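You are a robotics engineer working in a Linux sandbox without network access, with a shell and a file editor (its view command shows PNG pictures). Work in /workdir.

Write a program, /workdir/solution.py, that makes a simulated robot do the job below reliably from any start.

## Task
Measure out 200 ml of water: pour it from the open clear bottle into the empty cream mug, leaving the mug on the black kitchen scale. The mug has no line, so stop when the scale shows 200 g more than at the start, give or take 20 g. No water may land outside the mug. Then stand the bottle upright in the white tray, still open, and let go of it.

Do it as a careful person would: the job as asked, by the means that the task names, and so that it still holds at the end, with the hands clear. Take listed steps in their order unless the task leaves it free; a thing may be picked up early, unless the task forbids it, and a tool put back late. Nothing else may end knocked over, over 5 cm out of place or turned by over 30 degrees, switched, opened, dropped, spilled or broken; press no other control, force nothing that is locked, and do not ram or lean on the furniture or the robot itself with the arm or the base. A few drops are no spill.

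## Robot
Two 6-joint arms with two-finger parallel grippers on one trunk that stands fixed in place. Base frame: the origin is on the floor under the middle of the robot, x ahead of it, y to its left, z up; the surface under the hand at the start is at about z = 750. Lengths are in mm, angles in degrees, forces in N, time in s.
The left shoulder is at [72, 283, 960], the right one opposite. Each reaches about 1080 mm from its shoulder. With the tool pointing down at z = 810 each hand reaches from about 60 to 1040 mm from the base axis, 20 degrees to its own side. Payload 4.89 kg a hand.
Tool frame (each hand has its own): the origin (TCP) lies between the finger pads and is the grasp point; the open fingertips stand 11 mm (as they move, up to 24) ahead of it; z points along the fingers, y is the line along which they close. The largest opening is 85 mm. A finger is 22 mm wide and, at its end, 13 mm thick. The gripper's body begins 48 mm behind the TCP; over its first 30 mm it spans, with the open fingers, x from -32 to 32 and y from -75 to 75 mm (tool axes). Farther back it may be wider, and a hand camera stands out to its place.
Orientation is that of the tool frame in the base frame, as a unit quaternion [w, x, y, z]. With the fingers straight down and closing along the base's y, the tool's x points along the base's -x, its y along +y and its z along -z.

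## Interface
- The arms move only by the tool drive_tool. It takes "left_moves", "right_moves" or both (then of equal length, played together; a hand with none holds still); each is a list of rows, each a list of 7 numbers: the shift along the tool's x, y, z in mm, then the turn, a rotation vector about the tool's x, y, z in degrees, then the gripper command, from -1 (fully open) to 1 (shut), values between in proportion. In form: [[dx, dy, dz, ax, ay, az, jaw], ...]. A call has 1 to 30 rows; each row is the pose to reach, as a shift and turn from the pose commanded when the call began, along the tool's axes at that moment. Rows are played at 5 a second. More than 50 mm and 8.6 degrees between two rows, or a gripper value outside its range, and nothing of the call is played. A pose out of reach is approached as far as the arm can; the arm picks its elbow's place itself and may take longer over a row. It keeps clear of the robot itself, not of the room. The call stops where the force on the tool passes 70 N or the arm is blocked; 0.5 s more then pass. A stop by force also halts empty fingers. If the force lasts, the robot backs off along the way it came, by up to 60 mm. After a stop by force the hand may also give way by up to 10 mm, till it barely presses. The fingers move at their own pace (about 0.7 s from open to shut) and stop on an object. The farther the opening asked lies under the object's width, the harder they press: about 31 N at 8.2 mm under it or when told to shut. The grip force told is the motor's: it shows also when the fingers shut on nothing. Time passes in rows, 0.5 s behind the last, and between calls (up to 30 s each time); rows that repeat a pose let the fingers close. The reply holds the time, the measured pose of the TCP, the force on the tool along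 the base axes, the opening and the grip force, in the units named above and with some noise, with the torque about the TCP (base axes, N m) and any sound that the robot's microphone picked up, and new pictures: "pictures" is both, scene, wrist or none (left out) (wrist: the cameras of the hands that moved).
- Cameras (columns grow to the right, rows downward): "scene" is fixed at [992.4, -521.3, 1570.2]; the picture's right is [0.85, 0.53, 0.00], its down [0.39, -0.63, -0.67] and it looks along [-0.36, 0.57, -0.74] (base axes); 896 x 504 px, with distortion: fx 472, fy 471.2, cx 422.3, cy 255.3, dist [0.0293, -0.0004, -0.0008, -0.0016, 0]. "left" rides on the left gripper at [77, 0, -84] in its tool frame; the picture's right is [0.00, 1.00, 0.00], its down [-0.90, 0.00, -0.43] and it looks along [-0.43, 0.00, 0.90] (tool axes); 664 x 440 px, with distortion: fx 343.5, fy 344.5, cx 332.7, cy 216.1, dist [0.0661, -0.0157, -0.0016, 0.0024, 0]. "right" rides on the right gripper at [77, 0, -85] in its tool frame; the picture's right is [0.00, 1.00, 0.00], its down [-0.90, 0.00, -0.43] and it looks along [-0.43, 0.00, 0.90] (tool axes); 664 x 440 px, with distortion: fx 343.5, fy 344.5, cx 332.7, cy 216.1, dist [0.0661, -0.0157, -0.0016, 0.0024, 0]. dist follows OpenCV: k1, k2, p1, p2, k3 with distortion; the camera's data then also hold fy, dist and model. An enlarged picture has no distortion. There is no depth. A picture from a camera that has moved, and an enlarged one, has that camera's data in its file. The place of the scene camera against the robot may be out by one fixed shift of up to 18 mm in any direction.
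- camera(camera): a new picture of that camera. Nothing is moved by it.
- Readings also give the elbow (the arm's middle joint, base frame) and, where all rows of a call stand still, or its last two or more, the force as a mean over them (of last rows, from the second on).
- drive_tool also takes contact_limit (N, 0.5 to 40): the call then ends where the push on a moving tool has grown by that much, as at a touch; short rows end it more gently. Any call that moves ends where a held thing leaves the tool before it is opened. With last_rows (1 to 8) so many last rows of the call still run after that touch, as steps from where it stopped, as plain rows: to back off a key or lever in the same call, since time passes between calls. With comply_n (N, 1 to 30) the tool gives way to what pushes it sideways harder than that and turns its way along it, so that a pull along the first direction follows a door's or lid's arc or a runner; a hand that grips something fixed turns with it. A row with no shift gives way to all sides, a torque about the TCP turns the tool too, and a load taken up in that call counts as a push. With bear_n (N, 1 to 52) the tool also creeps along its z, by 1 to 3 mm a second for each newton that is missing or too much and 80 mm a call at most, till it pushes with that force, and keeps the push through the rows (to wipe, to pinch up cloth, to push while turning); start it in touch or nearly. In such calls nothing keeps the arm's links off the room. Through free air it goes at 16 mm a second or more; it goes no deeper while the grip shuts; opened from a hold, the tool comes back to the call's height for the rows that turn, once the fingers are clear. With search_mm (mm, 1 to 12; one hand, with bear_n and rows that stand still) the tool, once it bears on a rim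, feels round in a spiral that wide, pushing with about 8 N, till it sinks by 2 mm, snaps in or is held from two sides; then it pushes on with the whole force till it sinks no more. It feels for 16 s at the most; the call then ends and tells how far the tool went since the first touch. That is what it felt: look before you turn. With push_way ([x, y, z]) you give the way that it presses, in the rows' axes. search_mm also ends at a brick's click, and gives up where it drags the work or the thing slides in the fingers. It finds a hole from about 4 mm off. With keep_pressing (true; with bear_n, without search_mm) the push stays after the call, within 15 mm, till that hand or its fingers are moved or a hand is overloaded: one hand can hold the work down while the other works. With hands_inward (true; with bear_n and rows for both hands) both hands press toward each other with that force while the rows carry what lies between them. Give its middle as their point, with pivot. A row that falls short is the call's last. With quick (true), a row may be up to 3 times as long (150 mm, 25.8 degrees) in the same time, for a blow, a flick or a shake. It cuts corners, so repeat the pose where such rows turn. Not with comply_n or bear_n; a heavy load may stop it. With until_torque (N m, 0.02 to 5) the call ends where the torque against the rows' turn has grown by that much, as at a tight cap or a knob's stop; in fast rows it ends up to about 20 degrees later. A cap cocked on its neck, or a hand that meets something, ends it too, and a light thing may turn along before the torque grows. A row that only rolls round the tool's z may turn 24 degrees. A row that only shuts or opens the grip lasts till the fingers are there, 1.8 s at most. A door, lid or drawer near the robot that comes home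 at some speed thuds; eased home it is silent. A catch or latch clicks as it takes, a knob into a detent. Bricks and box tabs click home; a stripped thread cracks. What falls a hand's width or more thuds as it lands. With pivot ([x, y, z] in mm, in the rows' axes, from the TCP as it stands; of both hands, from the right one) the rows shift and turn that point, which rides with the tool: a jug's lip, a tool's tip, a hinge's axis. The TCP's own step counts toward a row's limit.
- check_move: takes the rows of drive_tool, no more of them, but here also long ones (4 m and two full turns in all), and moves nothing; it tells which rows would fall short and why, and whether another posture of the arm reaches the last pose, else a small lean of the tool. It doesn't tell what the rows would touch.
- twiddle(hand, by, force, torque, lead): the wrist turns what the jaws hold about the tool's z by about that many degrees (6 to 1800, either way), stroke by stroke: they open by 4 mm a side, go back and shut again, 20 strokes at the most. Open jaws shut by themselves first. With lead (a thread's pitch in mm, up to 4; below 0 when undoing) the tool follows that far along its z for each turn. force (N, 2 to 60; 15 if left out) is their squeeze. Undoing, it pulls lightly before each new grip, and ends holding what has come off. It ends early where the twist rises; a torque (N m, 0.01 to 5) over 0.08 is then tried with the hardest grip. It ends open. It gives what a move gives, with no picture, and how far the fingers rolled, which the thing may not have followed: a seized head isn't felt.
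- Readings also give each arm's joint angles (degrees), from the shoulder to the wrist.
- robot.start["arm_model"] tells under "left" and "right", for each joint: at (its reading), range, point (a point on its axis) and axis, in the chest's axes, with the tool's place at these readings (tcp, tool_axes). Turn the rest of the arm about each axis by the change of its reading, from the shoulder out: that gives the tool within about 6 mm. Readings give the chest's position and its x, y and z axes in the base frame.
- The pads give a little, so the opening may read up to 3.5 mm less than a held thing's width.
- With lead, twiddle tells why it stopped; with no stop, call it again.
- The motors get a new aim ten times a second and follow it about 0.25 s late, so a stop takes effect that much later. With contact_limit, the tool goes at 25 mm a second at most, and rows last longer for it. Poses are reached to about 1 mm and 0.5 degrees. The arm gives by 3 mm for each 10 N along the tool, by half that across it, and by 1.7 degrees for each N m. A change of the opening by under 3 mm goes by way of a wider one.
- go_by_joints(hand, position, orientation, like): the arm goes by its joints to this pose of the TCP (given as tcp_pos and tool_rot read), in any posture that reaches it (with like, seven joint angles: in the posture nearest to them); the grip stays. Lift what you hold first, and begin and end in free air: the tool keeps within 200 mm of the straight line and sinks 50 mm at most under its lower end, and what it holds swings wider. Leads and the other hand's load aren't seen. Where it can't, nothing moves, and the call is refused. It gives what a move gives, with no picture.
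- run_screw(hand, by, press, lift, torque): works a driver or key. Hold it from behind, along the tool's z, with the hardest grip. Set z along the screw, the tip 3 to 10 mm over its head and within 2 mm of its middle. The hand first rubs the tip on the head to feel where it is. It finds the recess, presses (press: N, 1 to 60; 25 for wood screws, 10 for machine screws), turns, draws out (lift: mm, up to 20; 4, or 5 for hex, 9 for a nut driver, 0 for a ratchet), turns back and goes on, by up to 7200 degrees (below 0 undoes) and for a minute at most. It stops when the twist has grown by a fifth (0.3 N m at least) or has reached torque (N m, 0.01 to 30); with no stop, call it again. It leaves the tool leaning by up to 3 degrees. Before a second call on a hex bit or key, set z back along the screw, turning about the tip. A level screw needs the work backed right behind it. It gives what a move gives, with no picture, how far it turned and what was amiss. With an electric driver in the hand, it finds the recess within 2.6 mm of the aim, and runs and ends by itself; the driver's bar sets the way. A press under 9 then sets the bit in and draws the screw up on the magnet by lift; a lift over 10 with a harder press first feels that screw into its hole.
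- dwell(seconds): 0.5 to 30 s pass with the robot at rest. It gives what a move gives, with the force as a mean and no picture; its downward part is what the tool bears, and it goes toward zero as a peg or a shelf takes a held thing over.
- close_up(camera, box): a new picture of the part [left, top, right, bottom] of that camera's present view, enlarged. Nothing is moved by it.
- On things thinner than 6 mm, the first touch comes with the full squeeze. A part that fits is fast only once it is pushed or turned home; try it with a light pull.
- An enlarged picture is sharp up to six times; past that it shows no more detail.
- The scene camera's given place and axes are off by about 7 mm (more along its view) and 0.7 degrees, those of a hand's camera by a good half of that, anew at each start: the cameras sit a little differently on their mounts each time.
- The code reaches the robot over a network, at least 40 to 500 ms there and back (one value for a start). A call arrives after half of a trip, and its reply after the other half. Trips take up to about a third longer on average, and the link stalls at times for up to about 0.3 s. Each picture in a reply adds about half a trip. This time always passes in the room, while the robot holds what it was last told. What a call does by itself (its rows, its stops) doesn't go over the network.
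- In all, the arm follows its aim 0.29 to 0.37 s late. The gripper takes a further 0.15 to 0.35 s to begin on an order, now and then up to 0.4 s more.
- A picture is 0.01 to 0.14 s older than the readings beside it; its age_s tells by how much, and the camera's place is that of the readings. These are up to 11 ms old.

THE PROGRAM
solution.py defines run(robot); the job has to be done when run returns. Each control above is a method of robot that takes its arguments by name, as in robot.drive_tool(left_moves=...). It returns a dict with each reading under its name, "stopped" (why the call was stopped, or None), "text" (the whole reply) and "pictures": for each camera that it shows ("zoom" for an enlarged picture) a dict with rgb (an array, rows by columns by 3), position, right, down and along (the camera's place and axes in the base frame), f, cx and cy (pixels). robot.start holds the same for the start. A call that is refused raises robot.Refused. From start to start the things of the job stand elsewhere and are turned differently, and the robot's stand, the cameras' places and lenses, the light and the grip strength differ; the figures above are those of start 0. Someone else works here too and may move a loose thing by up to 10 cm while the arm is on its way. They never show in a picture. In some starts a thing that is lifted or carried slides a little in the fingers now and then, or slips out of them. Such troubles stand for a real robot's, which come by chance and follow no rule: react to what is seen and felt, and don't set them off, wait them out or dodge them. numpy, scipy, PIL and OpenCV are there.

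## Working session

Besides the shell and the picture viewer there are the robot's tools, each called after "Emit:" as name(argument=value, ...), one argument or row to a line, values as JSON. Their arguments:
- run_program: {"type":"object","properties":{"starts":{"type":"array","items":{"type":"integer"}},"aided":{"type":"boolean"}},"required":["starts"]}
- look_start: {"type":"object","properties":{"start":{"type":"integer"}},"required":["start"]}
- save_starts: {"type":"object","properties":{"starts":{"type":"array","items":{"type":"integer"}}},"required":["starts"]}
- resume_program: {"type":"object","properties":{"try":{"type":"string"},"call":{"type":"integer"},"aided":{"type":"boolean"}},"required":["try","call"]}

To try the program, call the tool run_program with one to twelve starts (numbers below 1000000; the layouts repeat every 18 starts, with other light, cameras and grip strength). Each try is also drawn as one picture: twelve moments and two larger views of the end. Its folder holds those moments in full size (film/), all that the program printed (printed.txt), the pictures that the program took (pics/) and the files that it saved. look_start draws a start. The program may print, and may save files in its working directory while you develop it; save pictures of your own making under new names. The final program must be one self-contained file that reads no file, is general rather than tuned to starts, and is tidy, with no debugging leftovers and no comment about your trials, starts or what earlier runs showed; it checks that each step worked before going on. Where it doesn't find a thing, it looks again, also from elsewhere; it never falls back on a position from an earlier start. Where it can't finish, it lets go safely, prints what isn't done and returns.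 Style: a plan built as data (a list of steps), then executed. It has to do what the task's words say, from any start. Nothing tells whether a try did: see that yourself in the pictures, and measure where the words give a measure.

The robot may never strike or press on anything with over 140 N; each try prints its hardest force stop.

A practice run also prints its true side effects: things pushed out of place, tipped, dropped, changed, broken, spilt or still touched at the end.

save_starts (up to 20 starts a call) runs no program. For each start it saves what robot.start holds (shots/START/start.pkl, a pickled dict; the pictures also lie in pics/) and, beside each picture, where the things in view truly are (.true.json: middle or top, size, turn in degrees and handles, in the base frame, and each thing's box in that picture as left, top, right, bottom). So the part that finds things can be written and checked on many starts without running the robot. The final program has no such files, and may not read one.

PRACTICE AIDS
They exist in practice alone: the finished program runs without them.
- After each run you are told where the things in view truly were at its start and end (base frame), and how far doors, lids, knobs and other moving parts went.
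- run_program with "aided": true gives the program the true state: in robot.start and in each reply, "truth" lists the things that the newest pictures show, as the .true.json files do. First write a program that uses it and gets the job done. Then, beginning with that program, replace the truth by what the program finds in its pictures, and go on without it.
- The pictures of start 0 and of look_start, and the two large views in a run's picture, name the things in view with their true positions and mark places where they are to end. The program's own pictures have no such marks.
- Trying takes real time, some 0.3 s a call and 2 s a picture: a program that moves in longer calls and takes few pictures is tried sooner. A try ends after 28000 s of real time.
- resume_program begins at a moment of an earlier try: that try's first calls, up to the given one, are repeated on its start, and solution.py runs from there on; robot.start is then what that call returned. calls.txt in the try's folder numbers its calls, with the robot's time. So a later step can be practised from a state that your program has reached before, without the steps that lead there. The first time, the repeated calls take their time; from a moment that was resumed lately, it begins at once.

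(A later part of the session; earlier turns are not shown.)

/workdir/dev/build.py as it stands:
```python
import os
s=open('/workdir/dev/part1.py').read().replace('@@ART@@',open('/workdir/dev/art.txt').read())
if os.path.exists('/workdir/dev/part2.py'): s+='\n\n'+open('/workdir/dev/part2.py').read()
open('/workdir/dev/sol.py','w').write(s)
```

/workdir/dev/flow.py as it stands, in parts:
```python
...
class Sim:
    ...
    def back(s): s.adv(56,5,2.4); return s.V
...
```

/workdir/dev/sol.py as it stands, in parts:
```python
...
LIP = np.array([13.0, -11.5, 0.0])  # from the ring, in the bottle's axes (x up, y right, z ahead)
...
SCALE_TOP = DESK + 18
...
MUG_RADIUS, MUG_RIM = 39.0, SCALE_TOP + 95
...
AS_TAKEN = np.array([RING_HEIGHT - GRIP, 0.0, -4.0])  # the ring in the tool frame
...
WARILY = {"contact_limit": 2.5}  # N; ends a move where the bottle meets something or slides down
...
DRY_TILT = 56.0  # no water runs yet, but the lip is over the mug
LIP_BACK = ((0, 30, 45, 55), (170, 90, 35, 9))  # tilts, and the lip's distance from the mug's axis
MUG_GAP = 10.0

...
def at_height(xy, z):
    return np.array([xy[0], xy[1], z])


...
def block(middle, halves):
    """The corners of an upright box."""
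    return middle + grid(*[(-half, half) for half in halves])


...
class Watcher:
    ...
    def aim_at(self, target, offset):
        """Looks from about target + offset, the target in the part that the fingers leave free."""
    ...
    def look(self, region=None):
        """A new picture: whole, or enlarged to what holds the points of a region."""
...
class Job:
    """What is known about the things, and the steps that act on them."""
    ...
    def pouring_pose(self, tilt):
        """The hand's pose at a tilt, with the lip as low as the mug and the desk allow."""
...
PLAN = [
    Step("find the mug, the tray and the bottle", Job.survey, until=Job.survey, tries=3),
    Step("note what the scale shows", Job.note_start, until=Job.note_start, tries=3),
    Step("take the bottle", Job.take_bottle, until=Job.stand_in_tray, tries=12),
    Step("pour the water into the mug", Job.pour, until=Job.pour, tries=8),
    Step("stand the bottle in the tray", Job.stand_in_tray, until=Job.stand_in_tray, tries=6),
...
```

View /workdir/dev/pl.png

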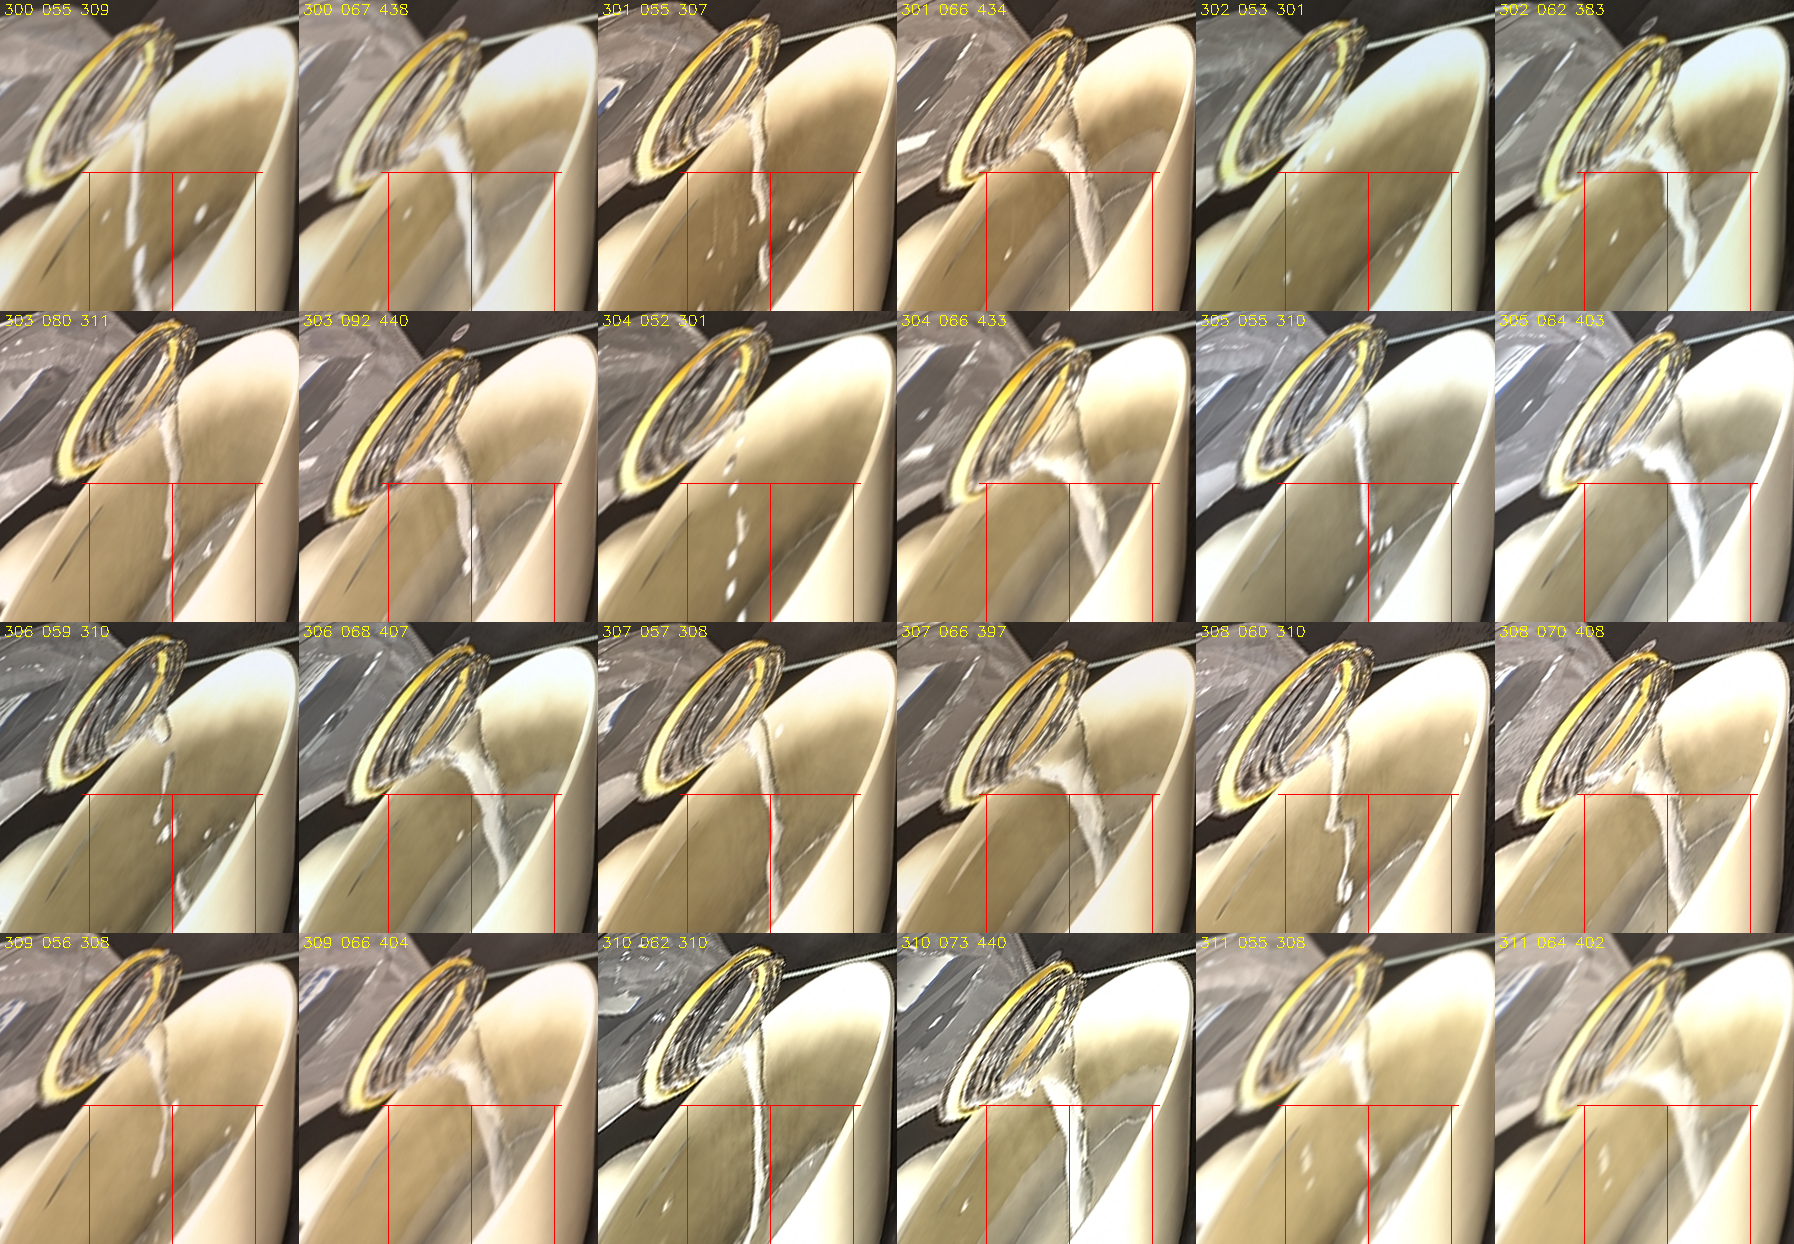

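```bash
cd /workdir && cat > dev/lipgeo.py <<'E'
import sys,numpy as np
sys.path.insert(0,'dev')
import sol
from sol import *
j=Job.__new__(Job); j.mug=np.array([828.,250.])
for LB in (((0,30,45,55),(170,90,35,9)),((0,30,45,55,70),(170,90,35,9,0)),((0,30,45,55,70),(170,90,35,9,-2)),((0,30,45,55,70,80),(170,90,35,9,-2,2))):
 sol.LIP_BACK=LB; print(LB)
 for slide in (-3,0,3,6,10,15,30):
  j.ring=AS_TAKEN-[slide,0,0]; out=[]
  for t in (56,61,66,68.5,71,73.5,76,78.5,81,83,86):
    p,a=j.pouring_pose(t); lip=p+a@(j.ring+LIP)
    out.append(round(lip[2]-MUG_RIM))
  print('  slide',slide,out)
E
python dev/lipgeo.py; grep -h "weigh.*ring" runs/016_start*/log.txt | awk '{print}' | cut -c1-170 | awk 'NR%9==0' | head -20
```

```text
((0, 30, 45, 55), (170, 90, 35, 9))
  slide -3 [99, 51, 44, 39, 35, 31, 27, 24, 22, 22, 22]
  slide 0 [99, 80, 44, 39, 35, 31, 27, 24, 22, 22, 22]
  slide 3 [100, 84, 44, 39, 35, 31, 27, 24, 22, 22, 22]
  slide 6 [100, 87, 44, 39, 35, 31, 27, 24, 22, 22, 22]
  slide 10 [100, 89, 71, 39, 35, 31, 27, 24, 22, 22, 22]
  slide 15 [100, 90, 77, 68, 40, 31, 27, 24, 22, 22, 22]
  slide 30 [100, 90, 82, 77, 73, 67, 61, 52, 37, 29, 22]
((0, 30, 45, 55, 70), (170, 90, 35, 9, 0))
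  slide -3 [99, 84, 47, 44, 41, 37, 33, 29, 26, 24, 22]
  slide 0 [100, 87, 47, 44, 41, 37, 33, 29, 26, 24, 22]
  slide 3 [100, 89, 74, 48, 41, 37, 33, 29, 26, 24, 22]
  slide 6 [100, 91, 78, 70, 46, 37, 33, 29, 26, 24, 22]
  slide 10 [100, 92, 81, 75, 67, 44, 33, 29, 26, 24, 22]
  slide 15 [100, 92, 83, 79, 73, 64, 52, 32, 26, 24, 22]
  slide 30 [100, 92, 84, 81, 78, 74, 69, 64, 58, 53, 43]
((0, 30, 45, 55, 70), (170, 90, 35, 9, -2))
  slide -3 [99, 86, 48, 45, 42, 38, 34, 30, 27, 25, 23]
  slide 0 [100, 89, 72, 45, 42, 38, 34, 30, 27, 25, 23]
  slide 3 [100, 90, 77, 69, 42, 38, 34, 30, 27, 25, 23]
  slide 6 [100, 91, 80, 74, 64, 38, 34, 30, 27, 25, 23]
  slide 10 [100, 92, 83, 77, 71, 60, 36, 30, 27, 25, 23]
  slide 15 [100, 92, 84, 80, 75, 67, 58, 39, 27, 25, 23]
  slide 30 [100, 92, 85, 82, 79, 75, 70, 65, 60, 55, 47]
((0, 30, 45, 55, 70, 80), (170, 90, 35, 9, -2, 2))
  slide -3 [99, 86, 48, 45, 41, 37, 33, 28, 25, 23, 22]
  slide 0 [100, 89, 72, 45, 41, 37, 33, 28, 25, 23, 22]
  slide 3 [100, 90, 77, 69, 41, 37, 33, 28, 25, 23, 22]
  slide 6 [100, 91, 80, 74, 63, 37, 33, 28, 25, 23, 22]
  slide 10 [100, 92, 83, 77, 70, 53, 33, 28, 25, 23, 22]
  slide 15 [100, 92, 84, 80, 74, 65, 50, 28, 25, 23, 22]
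  slide 30 [100, 92, 85, 82, 78, 74, 69, 63, 56, 50, 38]
70.8 weigh mug [-0.5  1.5] ring [110.   -0.   -0.5] foot 94 tilt 73.5 w 59.0 true [110.4  -0.   -1.7] 73 -> 308
88.9 weigh mug [-0.5  1.5] ring [110.   -0.   -0.5] foot 129 tilt 85.3 w 59.0 true [110.   -0.4  -0.8] 85 -> 497
70.1 weigh mug [-0.5  1. ] ring [110.   0.  -4.] foot 90 tilt 71.0 w 59.2 true [110.4   0.2  -4.1] 71 -> 300
88.5 weigh mug [2.5 1. ] ring [110.   0.  -4.] foot 128 tilt 85.0 w 59.2 true [109.9   0.3  -3.7] 85 -> 485
61.1 weigh mug [-0.5 -1.5] ring [110.   0.  -4.] foot 80 tilt 66.0 w 59.8 true [109.   -0.4  -1.5] 66 -> 300
78.8 weigh mug [-0.5 -1.5] ring [107.5   0.   -3. ] foot 127 tilt 84.6 w 59.8 true [108.7   0.1  -1.2] 84 -> 459
148.9 weigh mug [3.  2.5] ring [109.5  -0.   -1.5] foot 97 tilt 61.0 w 58.6 true [105.    0.1  -5.9] 61 -> 300
167.1 weigh mug [3.  2.5] ring [107.5   0.   -6. ] foot 121 tilt 83.5 w 59.1 true [105.4  -0.   -6.7] 83 -> 405
```

```bash
cd /workdir && cp dev/sol.py dev/v2_final.py && python - <<'E'
p='dev/part1.py'; s=open(p).read()
old="LIP_BACK = ((0, 30, 45, 55), (170, 90, 35, 9))  # tilts, and the lip's distance from the mug's axis\n"
new=("# Tilts, and how far the lip is short of the mug's axis: least where a thin stream curls back.\n"
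     "LIP_BACK = ((0, 30, 45, 55, 70, 80), (170, 90, 35, 9, 0, 3))\n")
assert old in s
open(p,'w').write(s.replace(old,new))
E
python dev/build.py; cat > dev/peek.py <<'E'


WARILY["contact_limit"] = 1.6
_check = Job.check_amount
def _peek(self):
    out = _check(self)
    self.watcher.aim_at(at_height(self.mug - [0, 50], SCALE_TOP), np.array([-170., -70., 400.]))
    self.watcher.look(block(at_height(self.mug - [0, 30], SCALE_TOP + 30), (70, 90, 40)))
    return out
PLAN[-1] = PLAN[-1]._replace(action=_peek, until=_peek)
E
cat dev/sol.py dev/dbg.py dev/peek.py > solution.py; python -c "import ast;ast.parse(open('solution.py').read())"
```

```text
(no output)
```

Emit:
run_program(
  starts=[302,402,403,404,405,406,407,408,409,410,411,412],
  aided=true,
)

```text
start 302: the program ran to its end; ended at 156 s after 90 calls; force stops 0; side effects: none; picture: runs/018_start302/film.png
truly, at the start (base frame, mm): water bottle middle [898.0, 30.0, 856.0], turned -163.0 degrees; mug middle [828.0, 232.0, 815.0], turned -90.0 degrees; piece tray middle [895.0, -203.0, 761.0], turned 8.0 degrees
truly, at the end (base frame, mm): water bottle middle [885.0, -192.0, 860.0], turned -169.0 degrees; mug middle [828.0, 232.0, 815.0], turned -90.0 degrees; piece tray middle [895.0, -203.0, 761.0], turned 8.0 degrees; kitchen scale tare button middle [724.0, 195.0, 769.0], slid to -0.0 (shut 0.0, open 2.0); kitchen scale middle [810.0, 250.0, 759.0], turned -90.0 degrees; level dial middle [1047.0, -190.0, 788.0], turned to 0.0 degrees (shut 0.0, open 70.0); camera shutter middle [1073.0, 241.0, 1225.0], slid to 22.0 (shut 0.0, open 22.0); save key middle [1049.0, -146.0, 781.0], slid to -0.0 (shut 0.0, open 2.0); new key middle [1049.0, -112.0, 781.0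], slid to -0.0 (shut 0.0, open 2.0); key box middle [1045.0, -120.0, 765.0], turned -90.0 degrees; hint key middle [1049.0, -78.0, 781.0], slid to -0.0 (shut 0.0, open 2.0); read key middle [1049.0, -44.0, 782.0], slid to -0.0 (shut 0.0, open 2.0); top brick middle [1025.0, 264.0, 787.0], turned -92.0 degrees; middle brick middle [1025.0, 264.0, 777.0], turned -92.0 degrees
truly, parts that move: camera shutter slides from 0 (shut) to 22 (open) mm: 22 at the start, 22 to 22 on the way, 22 at the end; kitchen scale tare button slides from 0 (shut) to 2 (open) mm: -0 at the start, -0 to -0 on the way, -0 at the end; read key slides from 0 (shut) to 2 (open) mm: -0 at the start, -0 to -0 on the way, -0 at the end; hint key slides from 0 (shut) to 2 (open) mm: -0 at the start, -0 to -0 on the way, -0 at the end; new key slides from 0 (shut) to 2 (open) mm: -0 at the start, -0 to -0 on the way, -0 at the end; save key slides from 0 (shut) to 2 (open) mm: -0 at the start, -0 to -0 on the way, -0 at the end; level dial turns from 0 (shut) to 70 (open) degrees: 0 at the start, 0 to 0 on the way, 0 at the end
find the mug, the tray and the bottle: done
note what the scale shows: 300 g
take the bottle: done
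pour the water into the mug: 196 g
stand the bottle in the tray: done
check the amount: 196 g
clock 155.3 pics 41

start 402: the program ran to its end; ended at 136 s after 94 calls; force stops 0; side effects: none; picture: runs/018_start402/film.png
truly, at the start (base frame, mm): water bottle middle [722.0, -47.0, 856.0], turned -113.0 degrees; mug middle [828.0, 132.0, 815.0], turned -90.0 degrees; piece tray middle [832.0, -335.0, 761.0], turned 45.0 degrees; kitchen scale tare button middle [724.0, 95.0, 769.0], slid to -0.0 (shut 0.0, open 2.0); kitchen scale middle [810.0, 150.0, 759.0], turned -90.0 degrees
truly, at the end (base frame, mm): water bottle middle [827.0, -336.0, 860.0], turned -125.0 degrees; mug middle [828.0, 132.0, 815.0], turned -90.0 degrees; piece tray middle [832.0, -335.0, 761.0], turned 45.0 degrees; kitchen scale tare button middle [724.0, 95.0, 769.0], slid to -0.0 (shut 0.0, open 2.0); kitchen scale middle [810.0, 150.0, 759.0], turned -90.0 degrees; camera shutter middle [1073.0, 141.0, 1225.0], slid to 22.0 (shut 0.0, open 22.0); level dial middle [1047.0, -290.0, 788.0], turned to 0.0 degrees (shut 0.0, open 70.0); save key middle [1049.0, -246.0, 781.0], slid to -0.0 (shut 0.0, open 2.0); new key middle [1049.0, -212.0, 781.0], slid to -0.0 (shut 0.0, open 2.0); top brick middle [1025.0, 164.0, 787.0], turned -92.0 degrees; key box middle [1045.0, -220.0, 765.0], turned -90.0 degrees; middle brick middle [1025.0, 164.0, 777.0], turned -92.0 degrees; hint key middle [1049.0, -178.0, 781.0], slid to -0.0 (shut 0.0, open 2.0)
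truly, parts that move: kitchen scale tare button slides from 0 (shut) to 2 (open) mm: -0 at the start, -0 to -0 on the way, -0 at the end; camera shutter slides from 0 (shut) to 22 (open) mm: 22 at the start, 22 to 22 on the way, 22 at the end; read key slides from 0 (shut) to 2 (open) mm: -0 at the start, -0 to -0 on the way, -0 at the end; hint key slides from 0 (shut) to 2 (open) mm: -0 at the start, -0 to -0 on the way, -0 at the end; new key slides from 0 (shut) to 2 (open) mm: -0 at the start, -0 to -0 on the way, -0 at the end; save key slides from 0 (shut) to 2 (open) mm: -0 at the start, -0 to -0 on the way, -0 at the end; level dial turns from 0 (shut) to 70 (open) degrees: 0 at the start, 0 to 0 on the way, 0 at the end
find the mug, the tray and the bottle: done
note what the scale shows: 300 g
take the bottle: done
pour the water into the mug: 200 g
stand the bottle in the tray: done
check the amount: 200 g
clock 136.3 pics 42

start 403: the program ran to its end; ended at 158 s after 99 calls; force stops 0; side effects: none; picture: runs/018_start403/film.png
truly, at the start (base frame, mm): water bottle middle [716.0, -37.0, 856.0], turned 81.0 degrees; mug middle [828.0, 132.0, 815.0], turned -90.0 degrees; piece tray middle [797.0, -329.0, 761.0], turned -14.0 degrees; kitchen scale tare button middle [724.0, 95.0, 769.0], slid to -0.0 (shut 0.0, open 2.0)
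truly, at the end (base frame, mm): water bottle middle [800.0, -333.0, 860.0], turned 79.0 degrees; mug middle [828.0, 132.0, 815.0], turned -90.0 degrees; piece tray middle [797.0, -329.0, 761.0], turned -14.0 degrees; kitchen scale tare button middle [724.0, 95.0, 769.0], slid to -0.0 (shut 0.0, open 2.0); kitchen scale middle [810.0, 150.0, 759.0], turned -90.0 degrees; camera shutter middle [1073.0, 141.0, 1225.0], slid to 22.0 (shut 0.0, open 22.0); level dial middle [1047.0, -290.0, 788.0], turned to 0.0 degrees (shut 0.0, open 70.0); top brick middle [1025.0, 164.0, 787.0], turned -92.0 degrees; middle brick middle [1025.0, 164.0, 777.0], turned -92.0 degrees; save key middle [1049.0, -246.0, 781.0], slid to -0.0 (shut 0.0, open 2.0); lower brick middle [1025.0, 164.0, 768.0], turned -92.0 degrees; block middle [1017.0, 164.0, 758.0], turned -92.0 degrees
truly, parts that move: kitchen scale tare button slides from 0 (shut) to 2 (open) mm: -0 at the start, -0 to -0 on the way, -0 at the end; camera shutter slides from 0 (shut) to 22 (open) mm: 22 at the start, 22 to 22 on the way, 22 at the end; read key slides from 0 (shut) to 2 (open) mm: -0 at the start, -0 to -0 on the way, -0 at the end; hint key slides from 0 (shut) to 2 (open) mm: -0 at the start, -0 to -0 on the way, -0 at the end; new key slides from 0 (shut) to 2 (open) mm: -0 at the start, -0 to -0 on the way, -0 at the end; save key slides from 0 (shut) to 2 (open) mm: -0 at the start, -0 to -0 on the way, -0 at the end; level dial turns from 0 (shut) to 70 (open) degrees: 0 at the start, 0 to 0 on the way, 0 at the end
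find the mug, the tray and the bottle: done
note what the scale shows: 300 g
take the bottle: done
pour the water into the mug: 196 g
stand the bottle in the tray: done
check the amount: 196 g
clock 157.6 pics 44

start 404: the program ran to its end; ended at 145 s after 95 calls; force stops 0; side effects: none; picture: runs/018_start404/film.png
truly, at the start (base frame, mm): water bottle middle [762.0, -83.0, 856.0], turned 124.0 degrees; mug middle [828.0, 132.0, 815.0], turned -90.0 degrees; piece tray middle [820.0, -374.0, 761.0], turned -91.0 degrees; kitchen scale tare button middle [724.0, 95.0, 769.0], slid to -0.0 (shut 0.0, open 2.0); kitchen scale middle [810.0, 150.0, 759.0], turned -90.0 degrees
truly, at the end (base frame, mm): water bottle middle [820.0, -376.0, 860.0], turned 115.0 degrees; mug middle [828.0, 132.0, 815.0], turned -90.0 degrees; piece tray middle [820.0, -374.0, 761.0], turned -91.0 degrees; kitchen scale tare button middle [724.0, 95.0, 769.0], slid to -0.0 (shut 0.0, open 2.0); kitchen scale middle [810.0, 150.0, 759.0], turned -90.0 degrees; camera shutter middle [1073.0, 141.0, 1225.0], slid to 22.0 (shut 0.0, open 22.0); level dial middle [1047.0, -290.0, 788.0], turned to 0.0 degrees (shut 0.0, open 70.0); top brick middle [1025.0, 164.0, 787.0], turned -92.0 degrees; middle brick middle [1025.0, 164.0, 777.0], turned -92.0 degrees; save key middle [1049.0, -246.0, 781.0], slid to -0.0 (shut 0.0, open 2.0); lower brick middle [1025.0, 164.0, 768.0], turned -92.0 degrees; block middle [1017.0, 164.0, 758.0], turned -92.0 degrees
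truly, parts that move: kitchen scale tare button slides from 0 (shut) to 2 (open) mm: -0 at the start, -0 to -0 on the way, -0 at the end; camera shutter slides from 0 (shut) to 22 (open) mm: 22 at the start, 22 to 22 on the way, 22 at the end; read key slides from 0 (shut) to 2 (open) mm: -0 at the start, -0 to -0 on the way, -0 at the end; hint key slides from 0 (shut) to 2 (open) mm: -0 at the start, -0 to -0 on the way, -0 at the end; new key slides from 0 (shut) to 2 (open) mm: -0 at the start, -0 to -0 on the way, -0 at the end; save key slides from 0 (shut) to 2 (open) mm: -0 at the start, -0 to -0 on the way, -0 at the end; level dial turns from 0 (shut) to 70 (open) degrees: 0 at the start, 0 to 0 on the way, 0 at the end
find the mug, the tray and the bottle: done
note what the scale shows: 300 g
take the bottle: done
pour the water into the mug: 200 g
stand the bottle in the tray: done
check the amount: 200 g
clock 144.3 pics 43

start 405: the program ran to its end; ended at 146 s after 95 calls; force stops 0; side effects: none; picture: runs/018_start405/film.png
truly, at the start (base frame, mm): water bottle middle [768.0, 34.0, 856.0], turned -15.0 degrees; mug middle [828.0, 232.0, 815.0], turned -90.0 degrees; piece tray middle [819.0, -224.0, 761.0], turned 168.0 degrees; kitchen scale tare button middle [724.0, 195.0, 769.0], slid to -0.0 (shut 0.0, open 2.0)
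truly, at the end (base frame, mm): water bottle middle [818.0, -220.0, 860.0], turned -39.0 degrees; mug middle [828.0, 232.0, 815.0], turned -90.0 degrees; piece tray middle [819.0, -224.0, 761.0], turned 168.0 degrees; kitchen scale tare button middle [724.0, 195.0, 769.0], slid to -0.0 (shut 0.0, open 2.0); kitchen scale middle [810.0, 250.0, 759.0], turned -90.0 degrees; camera shutter middle [1073.0, 241.0, 1225.0], slid to 22.0 (shut 0.0, open 22.0); level dial middle [1047.0, -190.0, 788.0], turned to 0.0 degrees (shut 0.0, open 70.0); save key middle [1049.0, -146.0, 781.0], slid to -0.0 (shut 0.0, open 2.0); top brick middle [1025.0, 264.0, 787.0], turned -92.0 degrees; new key middle [1049.0, -112.0, 781.0], slid to -0.0 (shut 0.0, open 2.0); key box middle [1045.0, -120.0, 765.0], turned -90.0 degrees; middle brick middle [1025.0, 264.0, 777.0], turned -92.0 degrees; hint key middle [1049.0, -78.0, 781.0], slid to -0.0 (shut 0.0, open 2.0); lower brick middle [1025.0, 264.0, 768.0], turned -92.0 degrees
truly, parts that move: kitchen scale tare button slides from 0 (shut) to 2 (open) mm: -0 at the start, -0 to -0 on the way, -0 at the end; camera shutter slides from 0 (shut) to 22 (open) mm: 22 at the start, 22 to 22 on the way, 22 at the end; read key slides from 0 (shut) to 2 (open) mm: -0 at the start, -0 to -0 on the way, -0 at the end; hint key slides from 0 (shut) to 2 (open) mm: -0 at the start, -0 to -0 on the way, -0 at the end; new key slides from 0 (shut) to 2 (open) mm: -0 at the start, -0 to -0 on the way, -0 at the end; save key slides from 0 (shut) to 2 (open) mm: -0 at the start, -0 to -0 on the way, -0 at the end; level dial turns from 0 (shut) to 70 (open) degrees: 0 at the start, 0 to 0 on the way, 0 at the end
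find the mug, the tray and the bottle: done
note what the scale shows: 300 g
take the bottle: done
pour the water into the mug: 194 g
stand the bottle in the tray: done
check the amount: 194 g
clock 146.1 pics 41

start 406: the program ran to its end; ended at 128 s after 92 calls; force stops 0; side effects: none; picture: runs/018_start406/film.png
truly, at the start (base frame, mm): water bottle middle [848.0, -62.0, 856.0], turned -142.0 degrees; mug middle [778.0, 132.0, 815.0], turned -90.0 degrees; piece tray middle [771.0, -247.0, 761.0], turned -178.0 degrees
truly, at the end (base frame, mm): water bottle middle [771.0, -252.0, 860.0], turned -151.0 degrees; mug middle [778.0, 132.0, 815.0], turned -90.0 degrees; piece tray middle [771.0, -247.0, 761.0], turned -178.0 degrees; kitchen scale tare button middle [674.0, 95.0, 769.0], slid to -0.0 (shut 0.0, open 2.0); kitchen scale middle [760.0, 150.0, 759.0], turned -90.0 degrees; camera shutter middle [1023.0, 141.0, 1225.0], slid to 22.0 (shut 0.0, open 22.0); level dial middle [997.0, -290.0, 788.0], turned to 0.0 degrees (shut 0.0, open 70.0); save key middle [999.0, -246.0, 781.0], slid to -0.0 (shut 0.0, open 2.0); new key middle [999.0, -212.0, 781.0], slid to -0.0 (shut 0.0, open 2.0); key box middle [995.0, -220.0, 765.0], turned -90.0 degrees; hint key middle [999.0, -178.0, 781.0], slid to -0.0 (shut 0.0, open 2.0); top brick middle [975.0, 164.0, 787.0], turned -92.0 degrees; read key middle [999.0, -144.0, 782.0], slid to -0.0 (shut 0.0, open 2.0); middle brick middle [975.0, 164.0, 777.0], turned -92.0 degrees; lower brick middle [975.0, 164.0, 768.0], turned -92.0 degrees
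truly, parts that move: camera shutter slides from 0 (shut) to 22 (open) mm: 22 at the start, 22 to 22 on the way, 22 at the end; kitchen scale tare button slides from 0 (shut) to 2 (open) mm: -0 at the start, -0 to -0 on the way, -0 at the end; read key slides from 0 (shut) to 2 (open) mm: -0 at the start, -0 to -0 on the way, -0 at the end; hint key slides from 0 (shut) to 2 (open) mm: -0 at the start, -0 to -0 on the way, -0 at the end; new key slides from 0 (shut) to 2 (open) mm: -0 at the start, -0 to -0 on the way, -0 at the end; save key slides from 0 (shut) to 2 (open) mm: -0 at the start, -0 to -0 on the way, -0 at the end; level dial turns from 0 (shut) to 70 (open) degrees: 0 at the start, 0 to 0 on the way, 0 at the end
find the mug, the tray and the bottle: done
note what the scale shows: 300 g
take the bottle: done
pour the water into the mug: 198 g
stand the bottle in the tray: done
check the amount: 198 g
clock 128.0 pics 41

start 407: the program ran to its end; ended at 138 s after 93 calls; force stops 0; side effects: none; picture: runs/018_start407/film.png
truly, at the start (base frame, mm): water bottle middle [847.0, -111.0, 856.0], turned -78.0 degrees; mug middle [828.0, 132.0, 815.0], turned -90.0 degrees; piece tray middle [774.0, -360.0, 761.0], turned 135.0 degrees
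truly, at the end (base frame, mm): water bottle middle [771.0, -357.0, 860.0], turned -83.0 degrees; mug middle [828.0, 132.0, 815.0], turned -90.0 degrees; piece tray middle [774.0, -360.0, 761.0], turned 135.0 degrees; kitchen scale tare button middle [724.0, 95.0, 769.0], slid to -0.0 (shut 0.0, open 2.0); kitchen scale middle [810.0, 150.0, 759.0], turned -90.0 degrees; camera shutter middle [1073.0, 141.0, 1225.0], slid to 22.0 (shut 0.0, open 22.0); top brick middle [1025.0, 164.0, 787.0], turned -92.0 degrees; middle brick middle [1025.0, 164.0, 777.0], turned -92.0 degrees; lower brick middle [1025.0, 164.0, 768.0], turned -92.0 degrees
truly, parts that move: camera shutter slides from 0 (shut) to 22 (open) mm: 22 at the start, 22 to 22 on the way, 22 at the end; kitchen scale tare button slides from 0 (shut) to 2 (open) mm: -0 at the start, -0 to -0 on the way, -0 at the end; read key slides from 0 (shut) to 2 (open) mm: -0 at the start, -0 to -0 on the way, -0 at the end; hint key slides from 0 (shut) to 2 (open) mm: -0 at the start, -0 to -0 on the way, -0 at the end; new key slides from 0 (shut) to 2 (open) mm: -0 at the start, -0 to -0 on the way, -0 at the end; save key slides from 0 (shut) to 2 (open) mm: -0 at the start, -0 to -0 on the way, -0 at the end; level dial turns from 0 (shut) to 70 (open) degrees: 0 at the start, 0 to 0 on the way, 0 at the end
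find the mug, the tray and the bottle: done
note what the scale shows: 300 g
take the bottle: done
pour the water into the mug: 201 g
stand the bottle in the tray: done
check the amount: 201 g
clock 137.7 pics 42

start 408: the program ran to its end; ended at 140 s after 96 calls; force stops 0; side effects: none; picture: runs/018_start408/film.png
truly, at the start (base frame, mm): water bottle middle [792.0, -51.0, 856.0], turned 157.0 degrees; mug middle [828.0, 182.0, 815.0], turned -90.0 degrees; piece tray middle [821.0, -279.0, 761.0], turned 20.0 degrees
truly, at the end (base frame, mm): water bottle middle [822.0, -272.0, 860.0], turned 140.0 degrees; mug middle [828.0, 182.0, 815.0], turned -90.0 degrees; piece tray middle [821.0, -279.0, 761.0], turned 20.0 degrees; kitchen scale tare button middle [724.0, 145.0, 769.0], slid to -0.0 (shut 0.0, open 2.0); kitchen scale middle [810.0, 200.0, 759.0], turned -90.0 degrees; camera shutter middle [1073.0, 191.0, 1225.0], slid to 22.0 (shut 0.0, open 22.0); level dial middle [1047.0, -240.0, 788.0], turned to 0.0 degrees (shut 0.0, open 70.0); save key middle [1049.0, -196.0, 781.0], slid to -0.0 (shut 0.0, open 2.0); top brick middle [1025.0, 214.0, 787.0], turned -92.0 degrees; new key middle [1049.0, -162.0, 781.0], slid to -0.0 (shut 0.0, open 2.0); key box middle [1045.0, -170.0, 765.0], turned -90.0 degrees; middle brick middle [1025.0, 214.0, 777.0], turned -92.0 degrees
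truly, parts that move: camera shutter slides from 0 (shut) to 22 (open) mm: 22 at the start, 22 to 22 on the way, 22 at the end; kitchen scale tare button slides from 0 (shut) to 2 (open) mm: -0 at the start, -0 to -0 on the way, -0 at the end; read key slides from 0 (shut) to 2 (open) mm: -0 at the start, -0 to -0 on the way, -0 at the end; hint key slides from 0 (shut) to 2 (open) mm: -0 at the start, -0 to -0 on the way, -0 at the end; new key slides from 0 (shut) to 2 (open) mm: -0 at the start, -0 to -0 on the way, -0 at the end; save key slides from 0 (shut) to 2 (open) mm: -0 at the start, -0 to -0 on the way, -0 at the end; level dial turns from 0 (shut) to 70 (open) degrees: 0 at the start, 0 to 0 on the way, 0 at the end
find the mug, the tray and the bottle: done
note what the scale shows: 300 g
take the bottle: done
pour the water into the mug: 201 g
stand the bottle in the tray: done
check the amount: 201 g
clock 139.5 pics 43

start 409: the program ran to its end; ended at 144 s after 95 calls; force stops 0; side effects: none; picture: runs/018_start409/film.png
truly, at the start (base frame, mm): water bottle middle [764.0, -11.0, 856.0], turned -122.0 degrees; mug middle [828.0, 182.0, 815.0], turned -90.0 degrees; piece tray middle [815.0, -315.0, 761.0], turned 120.0 degrees; kitchen scale tare button middle [724.0, 145.0, 769.0], slid to -0.0 (shut 0.0, open 2.0)
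truly, at the end (base frame, mm): water bottle middle [811.0, -312.0, 860.0], turned -134.0 degrees; mug middle [828.0, 182.0, 815.0], turned -90.0 degrees; piece tray middle [815.0, -315.0, 761.0], turned 120.0 degrees; kitchen scale tare button middle [724.0, 145.0, 769.0], slid to -0.0 (shut 0.0, open 2.0); kitchen scale middle [810.0, 200.0, 759.0], turned -90.0 degrees; camera shutter middle [1073.0, 191.0, 1225.0], slid to 22.0 (shut 0.0, open 22.0); level dial middle [1047.0, -240.0, 788.0], turned to 0.0 degrees (shut 0.0, open 70.0); top brick middle [1025.0, 214.0, 787.0], turned -92.0 degrees; middle brick middle [1025.0, 214.0, 777.0], turned -92.0 degrees; save key middle [1049.0, -196.0, 781.0], slid to -0.0 (shut 0.0, open 2.0); lower brick middle [1025.0, 214.0, 768.0], turned -92.0 degrees
truly, parts that move: kitchen scale tare button slides from 0 (shut) to 2 (open) mm: -0 at the start, -0 to -0 on the way, -0 at the end; camera shutter slides from 0 (shut) to 22 (open) mm: 22 at the start, 22 to 22 on the way, 22 at the end; read key slides from 0 (shut) to 2 (open) mm: -0 at the start, -0 to -0 on the way, -0 at the end; hint key slides from 0 (shut) to 2 (open) mm: -0 at the start, -0 to -0 on the way, -0 at the end; new key slides from 0 (shut) to 2 (open) mm: -0 at the start, -0 to -0 on the way, -0 at the end; save key slides from 0 (shut) to 2 (open) mm: -0 at the start, -0 to -0 on the way, -0 at the end; level dial turns from 0 (shut) to 70 (open) degrees: 0 at the start, 0 to 0 on the way, 0 at the end
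find the mug, the tray and the bottle: done
note what the scale shows: 300 g
take the bottle: done
pour the water into the mug: 194 g
stand the bottle in the tray: done
check the amount: 194 g
clock 143.7 pics 42

start 410: the program ran to its end; ended at 133 s after 92 calls; force stops 0; side effects: none; picture: runs/018_start410/film.png
truly, at the start (base frame, mm): water bottle middle [898.0, 30.0, 856.0], turned -163.0 degrees; mug middle [828.0, 232.0, 815.0], turned -90.0 degrees; piece tray middle [895.0, -203.0, 761.0], turned 8.0 degrees; kitchen scale tare button middle [724.0, 195.0, 769.0], slid to -0.0 (shut 0.0, open 2.0); kitchen scale middle [810.0, 250.0, 759.0], turned -90.0 degrees
truly, at the end (base frame, mm): water bottle middle [887.0, -196.0, 860.0], turned -173.0 degrees; mug middle [828.0, 232.0, 815.0], turned -90.0 degrees; piece tray middle [895.0, -203.0, 761.0], turned 8.0 degrees; level dial middle [1047.0, -190.0, 788.0], turned to 0.0 degrees (shut 0.0, open 70.0); kitchen scale middle [810.0, 250.0, 759.0], turned -90.0 degrees; camera shutter middle [1073.0, 241.0, 1225.0], slid to 22.0 (shut 0.0, open 22.0); save key middle [1049.0, -146.0, 781.0], slid to -0.0 (shut 0.0, open 2.0); new key middle [1049.0, -112.0, 781.0], slid to -0.0 (shut 0.0, open 2.0); key box middle [1045.0, -120.0, 765.0], turned -90.0 degrees; hint key middle [1049.0, -78.0, 781.0], slid to -0.0 (shut 0.0, open 2.0); read key middle [1049.0, -44.0, 782.0], slid to -0.0 (shut 0.0, open 2.0); top brick middle [1025.0, 264.0, 787.0], turned -92.0 degrees; middle brick middle [1025.0, 264.0, 777.0], turned -92.0 degrees; lower brick middle [1025.0, 264.0, 768.0], turned -92.0 degrees; block middle [1017.0, 264.0, 758.0], turned -92.0 degrees
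truly, parts that move: kitchen scale tare button slides from 0 (shut) to 2 (open) mm: -0 at the start, -0 to -0 on the way, -0 at the end; camera shutter slides from 0 (shut) to 22 (open) mm: 22 at the start, 22 to 22 on the way, 22 at the end; read key slides from 0 (shut) to 2 (open) mm: -0 at the start, -0 to -0 on the way, -0 at the end; hint key slides from 0 (shut) to 2 (open) mm: -0 at the start, -0 to -0 on the way, -0 at the end; new key slides from 0 (shut) to 2 (open) mm: -0 at the start, -0 to -0 on the way, -0 at the end; save key slides from 0 (shut) to 2 (open) mm: -0 at the start, -0 to -0 on the way, -0 at the end; level dial turns from 0 (shut) to 70 (open) degrees: 0 at the start, 0 to 0 on the way, 0 at the end
find the mug, the tray and the bottle: done
note what the scale shows: 300 g
take the bottle: done
pour the water into the mug: 201 g
stand the bottle in the tray: done
check the amount: 201 g
clock 132.7 pics 42

start 411: the program ran to its end; ended at 197 s after 134 calls; force stops 0; side effects: none; picture: runs/018_start411/film.png
truly, at the start (base frame, mm): water bottle middle [763.0, 31.0, 856.0], turned -131.0 degrees; mug middle [828.0, 182.0, 815.0], turned -90.0 degrees; piece tray middle [841.0, -191.0, 761.0], turned -17.0 degrees
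truly, at the end (base frame, mm): water bottle middle [834.0, -184.0, 860.0], turned -160.0 degrees; mug middle [828.0, 182.0, 815.0], turned -90.0 degrees; piece tray middle [841.0, -191.0, 761.0], turned -17.0 degrees; kitchen scale tare button middle [724.0, 145.0, 769.0], slid to -0.0 (shut 0.0, open 2.0); kitchen scale middle [810.0, 200.0, 759.0], turned -90.0 degrees; camera shutter middle [1073.0, 191.0, 1225.0], slid to 22.0 (shut 0.0, open 22.0); level dial middle [1047.0, -240.0, 788.0], turned to 0.0 degrees (shut 0.0, open 70.0); save key middle [1049.0, -196.0, 781.0], slid to -0.0 (shut 0.0, open 2.0); new key middle [1049.0, -162.0, 781.0], slid to -0.0 (shut 0.0, open 2.0); hint key middle [1049.0, -128.0, 781.0], slid to -0.0 (shut 0.0, open 2.0); key box middle [1045.0, -170.0, 765.0], turned -90.0 degrees; read key middle [1049.0, -94.0, 782.0], slid to -0.0 (shut 0.0, open 2.0); top brick middle [1025.0, 214.0, 787.0], turned -92.0 degrees; middle brick middle [1025.0, 214.0, 777.0], turned -92.0 degrees; lower brick middle [1025.0, 214.0, 768.0], turned -92.0 degrees; block middle [1017.0, 214.0, 758.0], turned -92.0 degrees
truly, parts that move: camera shutter slides from 0 (shut) to 22 (open) mm: 22 at the start, 22 to 22 on the way, 22 at the end; kitchen scale tare button slides from 0 (shut) to 2 (open) mm: -0 at the start, -0 to -0 on the way, -0 at the end; read key slides from 0 (shut) to 2 (open) mm: -0 at the start, -0 to -0 on the way, -0 at the end; hint key slides from 0 (shut) to 2 (open) mm: -0 at the start, -0 to -0 on the way, -0 at the end; new key slides from 0 (shut) to 2 (open) mm: -0 at the start, -0 to -0 on the way, -0 at the end; save key slides from 0 (shut) to 2 (open) mm: -0 at the start, -0 to -0 on the way, -0 at the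 end; level dial turns from 0 (shut) to 70 (open) degrees: 0 at the start, 0 to 0 on the way, 0 at the end
find the mug, the tray and the bottle: done
note what the scale shows: 300 g
take the bottle: the bottle has slid 40 mm in the fingers
take the bottle: the bottle has slid 22 mm in the fingers
take the bottle: done
pour the water into the mug: 199 g
stand the bottle in the tray: done
check the amount: 199 g
clock 197.1 pics 62

start 412: the program ran to its end; ended at 164 s after 111 calls; force stops 0; side effects: none; picture: runs/018_start412/film.png
truly, at the start (base frame, mm): water bottle middle [837.0, 11.0, 856.0], turned 7.0 degrees; mug middle [878.0, 182.0, 815.0], turned -90.0 degrees; piece tray middle [834.0, -143.0, 761.0], turned -91.0 degrees; kitchen scale tare button middle [774.0, 145.0, 769.0], slid to -0.0 (shut 0.0, open 2.0); kitchen scale middle [860.0, 200.0, 759.0], turned -90.0 degrees
truly, at the end (base frame, mm): water bottle middle [834.0, -149.0, 860.0], turned -6.0 degrees; mug middle [878.0, 182.0, 815.0], turned -90.0 degrees; piece tray middle [834.0, -143.0, 761.0], turned -91.0 degrees; kitchen scale tare button middle [774.0, 145.0, 769.0], slid to -0.0 (shut 0.0, open 2.0); kitchen scale middle [860.0, 200.0, 759.0], turned -90.0 degrees; camera shutter middle [1123.0, 191.0, 1225.0], slid to 22.0 (shut 0.0, open 22.0); top brick middle [1075.0, 214.0, 787.0], turned -92.0 degrees; middle brick middle [1075.0, 214.0, 777.0], turned -92.0 degrees
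truly, parts that move: kitchen scale tare button slides from 0 (shut) to 2 (open) mm: -0 at the start, -0 to -0 on the way, -0 at the end; camera shutter slides from 0 (shut) to 22 (open) mm: 22 at the start, 22 to 22 on the way, 22 at the end; read key slides from 0 (shut) to 2 (open) mm: -0 at the start, -0 to -0 on the way, -0 at the end; hint key slides from 0 (shut) to 2 (open) mm: -0 at the start, -0 to -0 on the way, -0 at the end; new key slides from 0 (shut) to 2 (open) mm: -0 at the start, -0 to -0 on the way, -0 at the end; save key slides from 0 (shut) to 2 (open) mm: -0 at the start, -0 to -0 on the way, -0 at the end; level dial turns from 0 (shut) to 70 (open) degrees: 0 at the start, 0 to 0 on the way, 0 at the end
find the mug, the tray and the bottle: done
note what the scale shows: 300 g
take the bottle: the bottle has slid 28 mm in the fingers
take the bottle: done
pour the water into the mug: 197 g
stand the bottle in the tray: done
check the amount: 197 g
clock 164.1 pics 51
```

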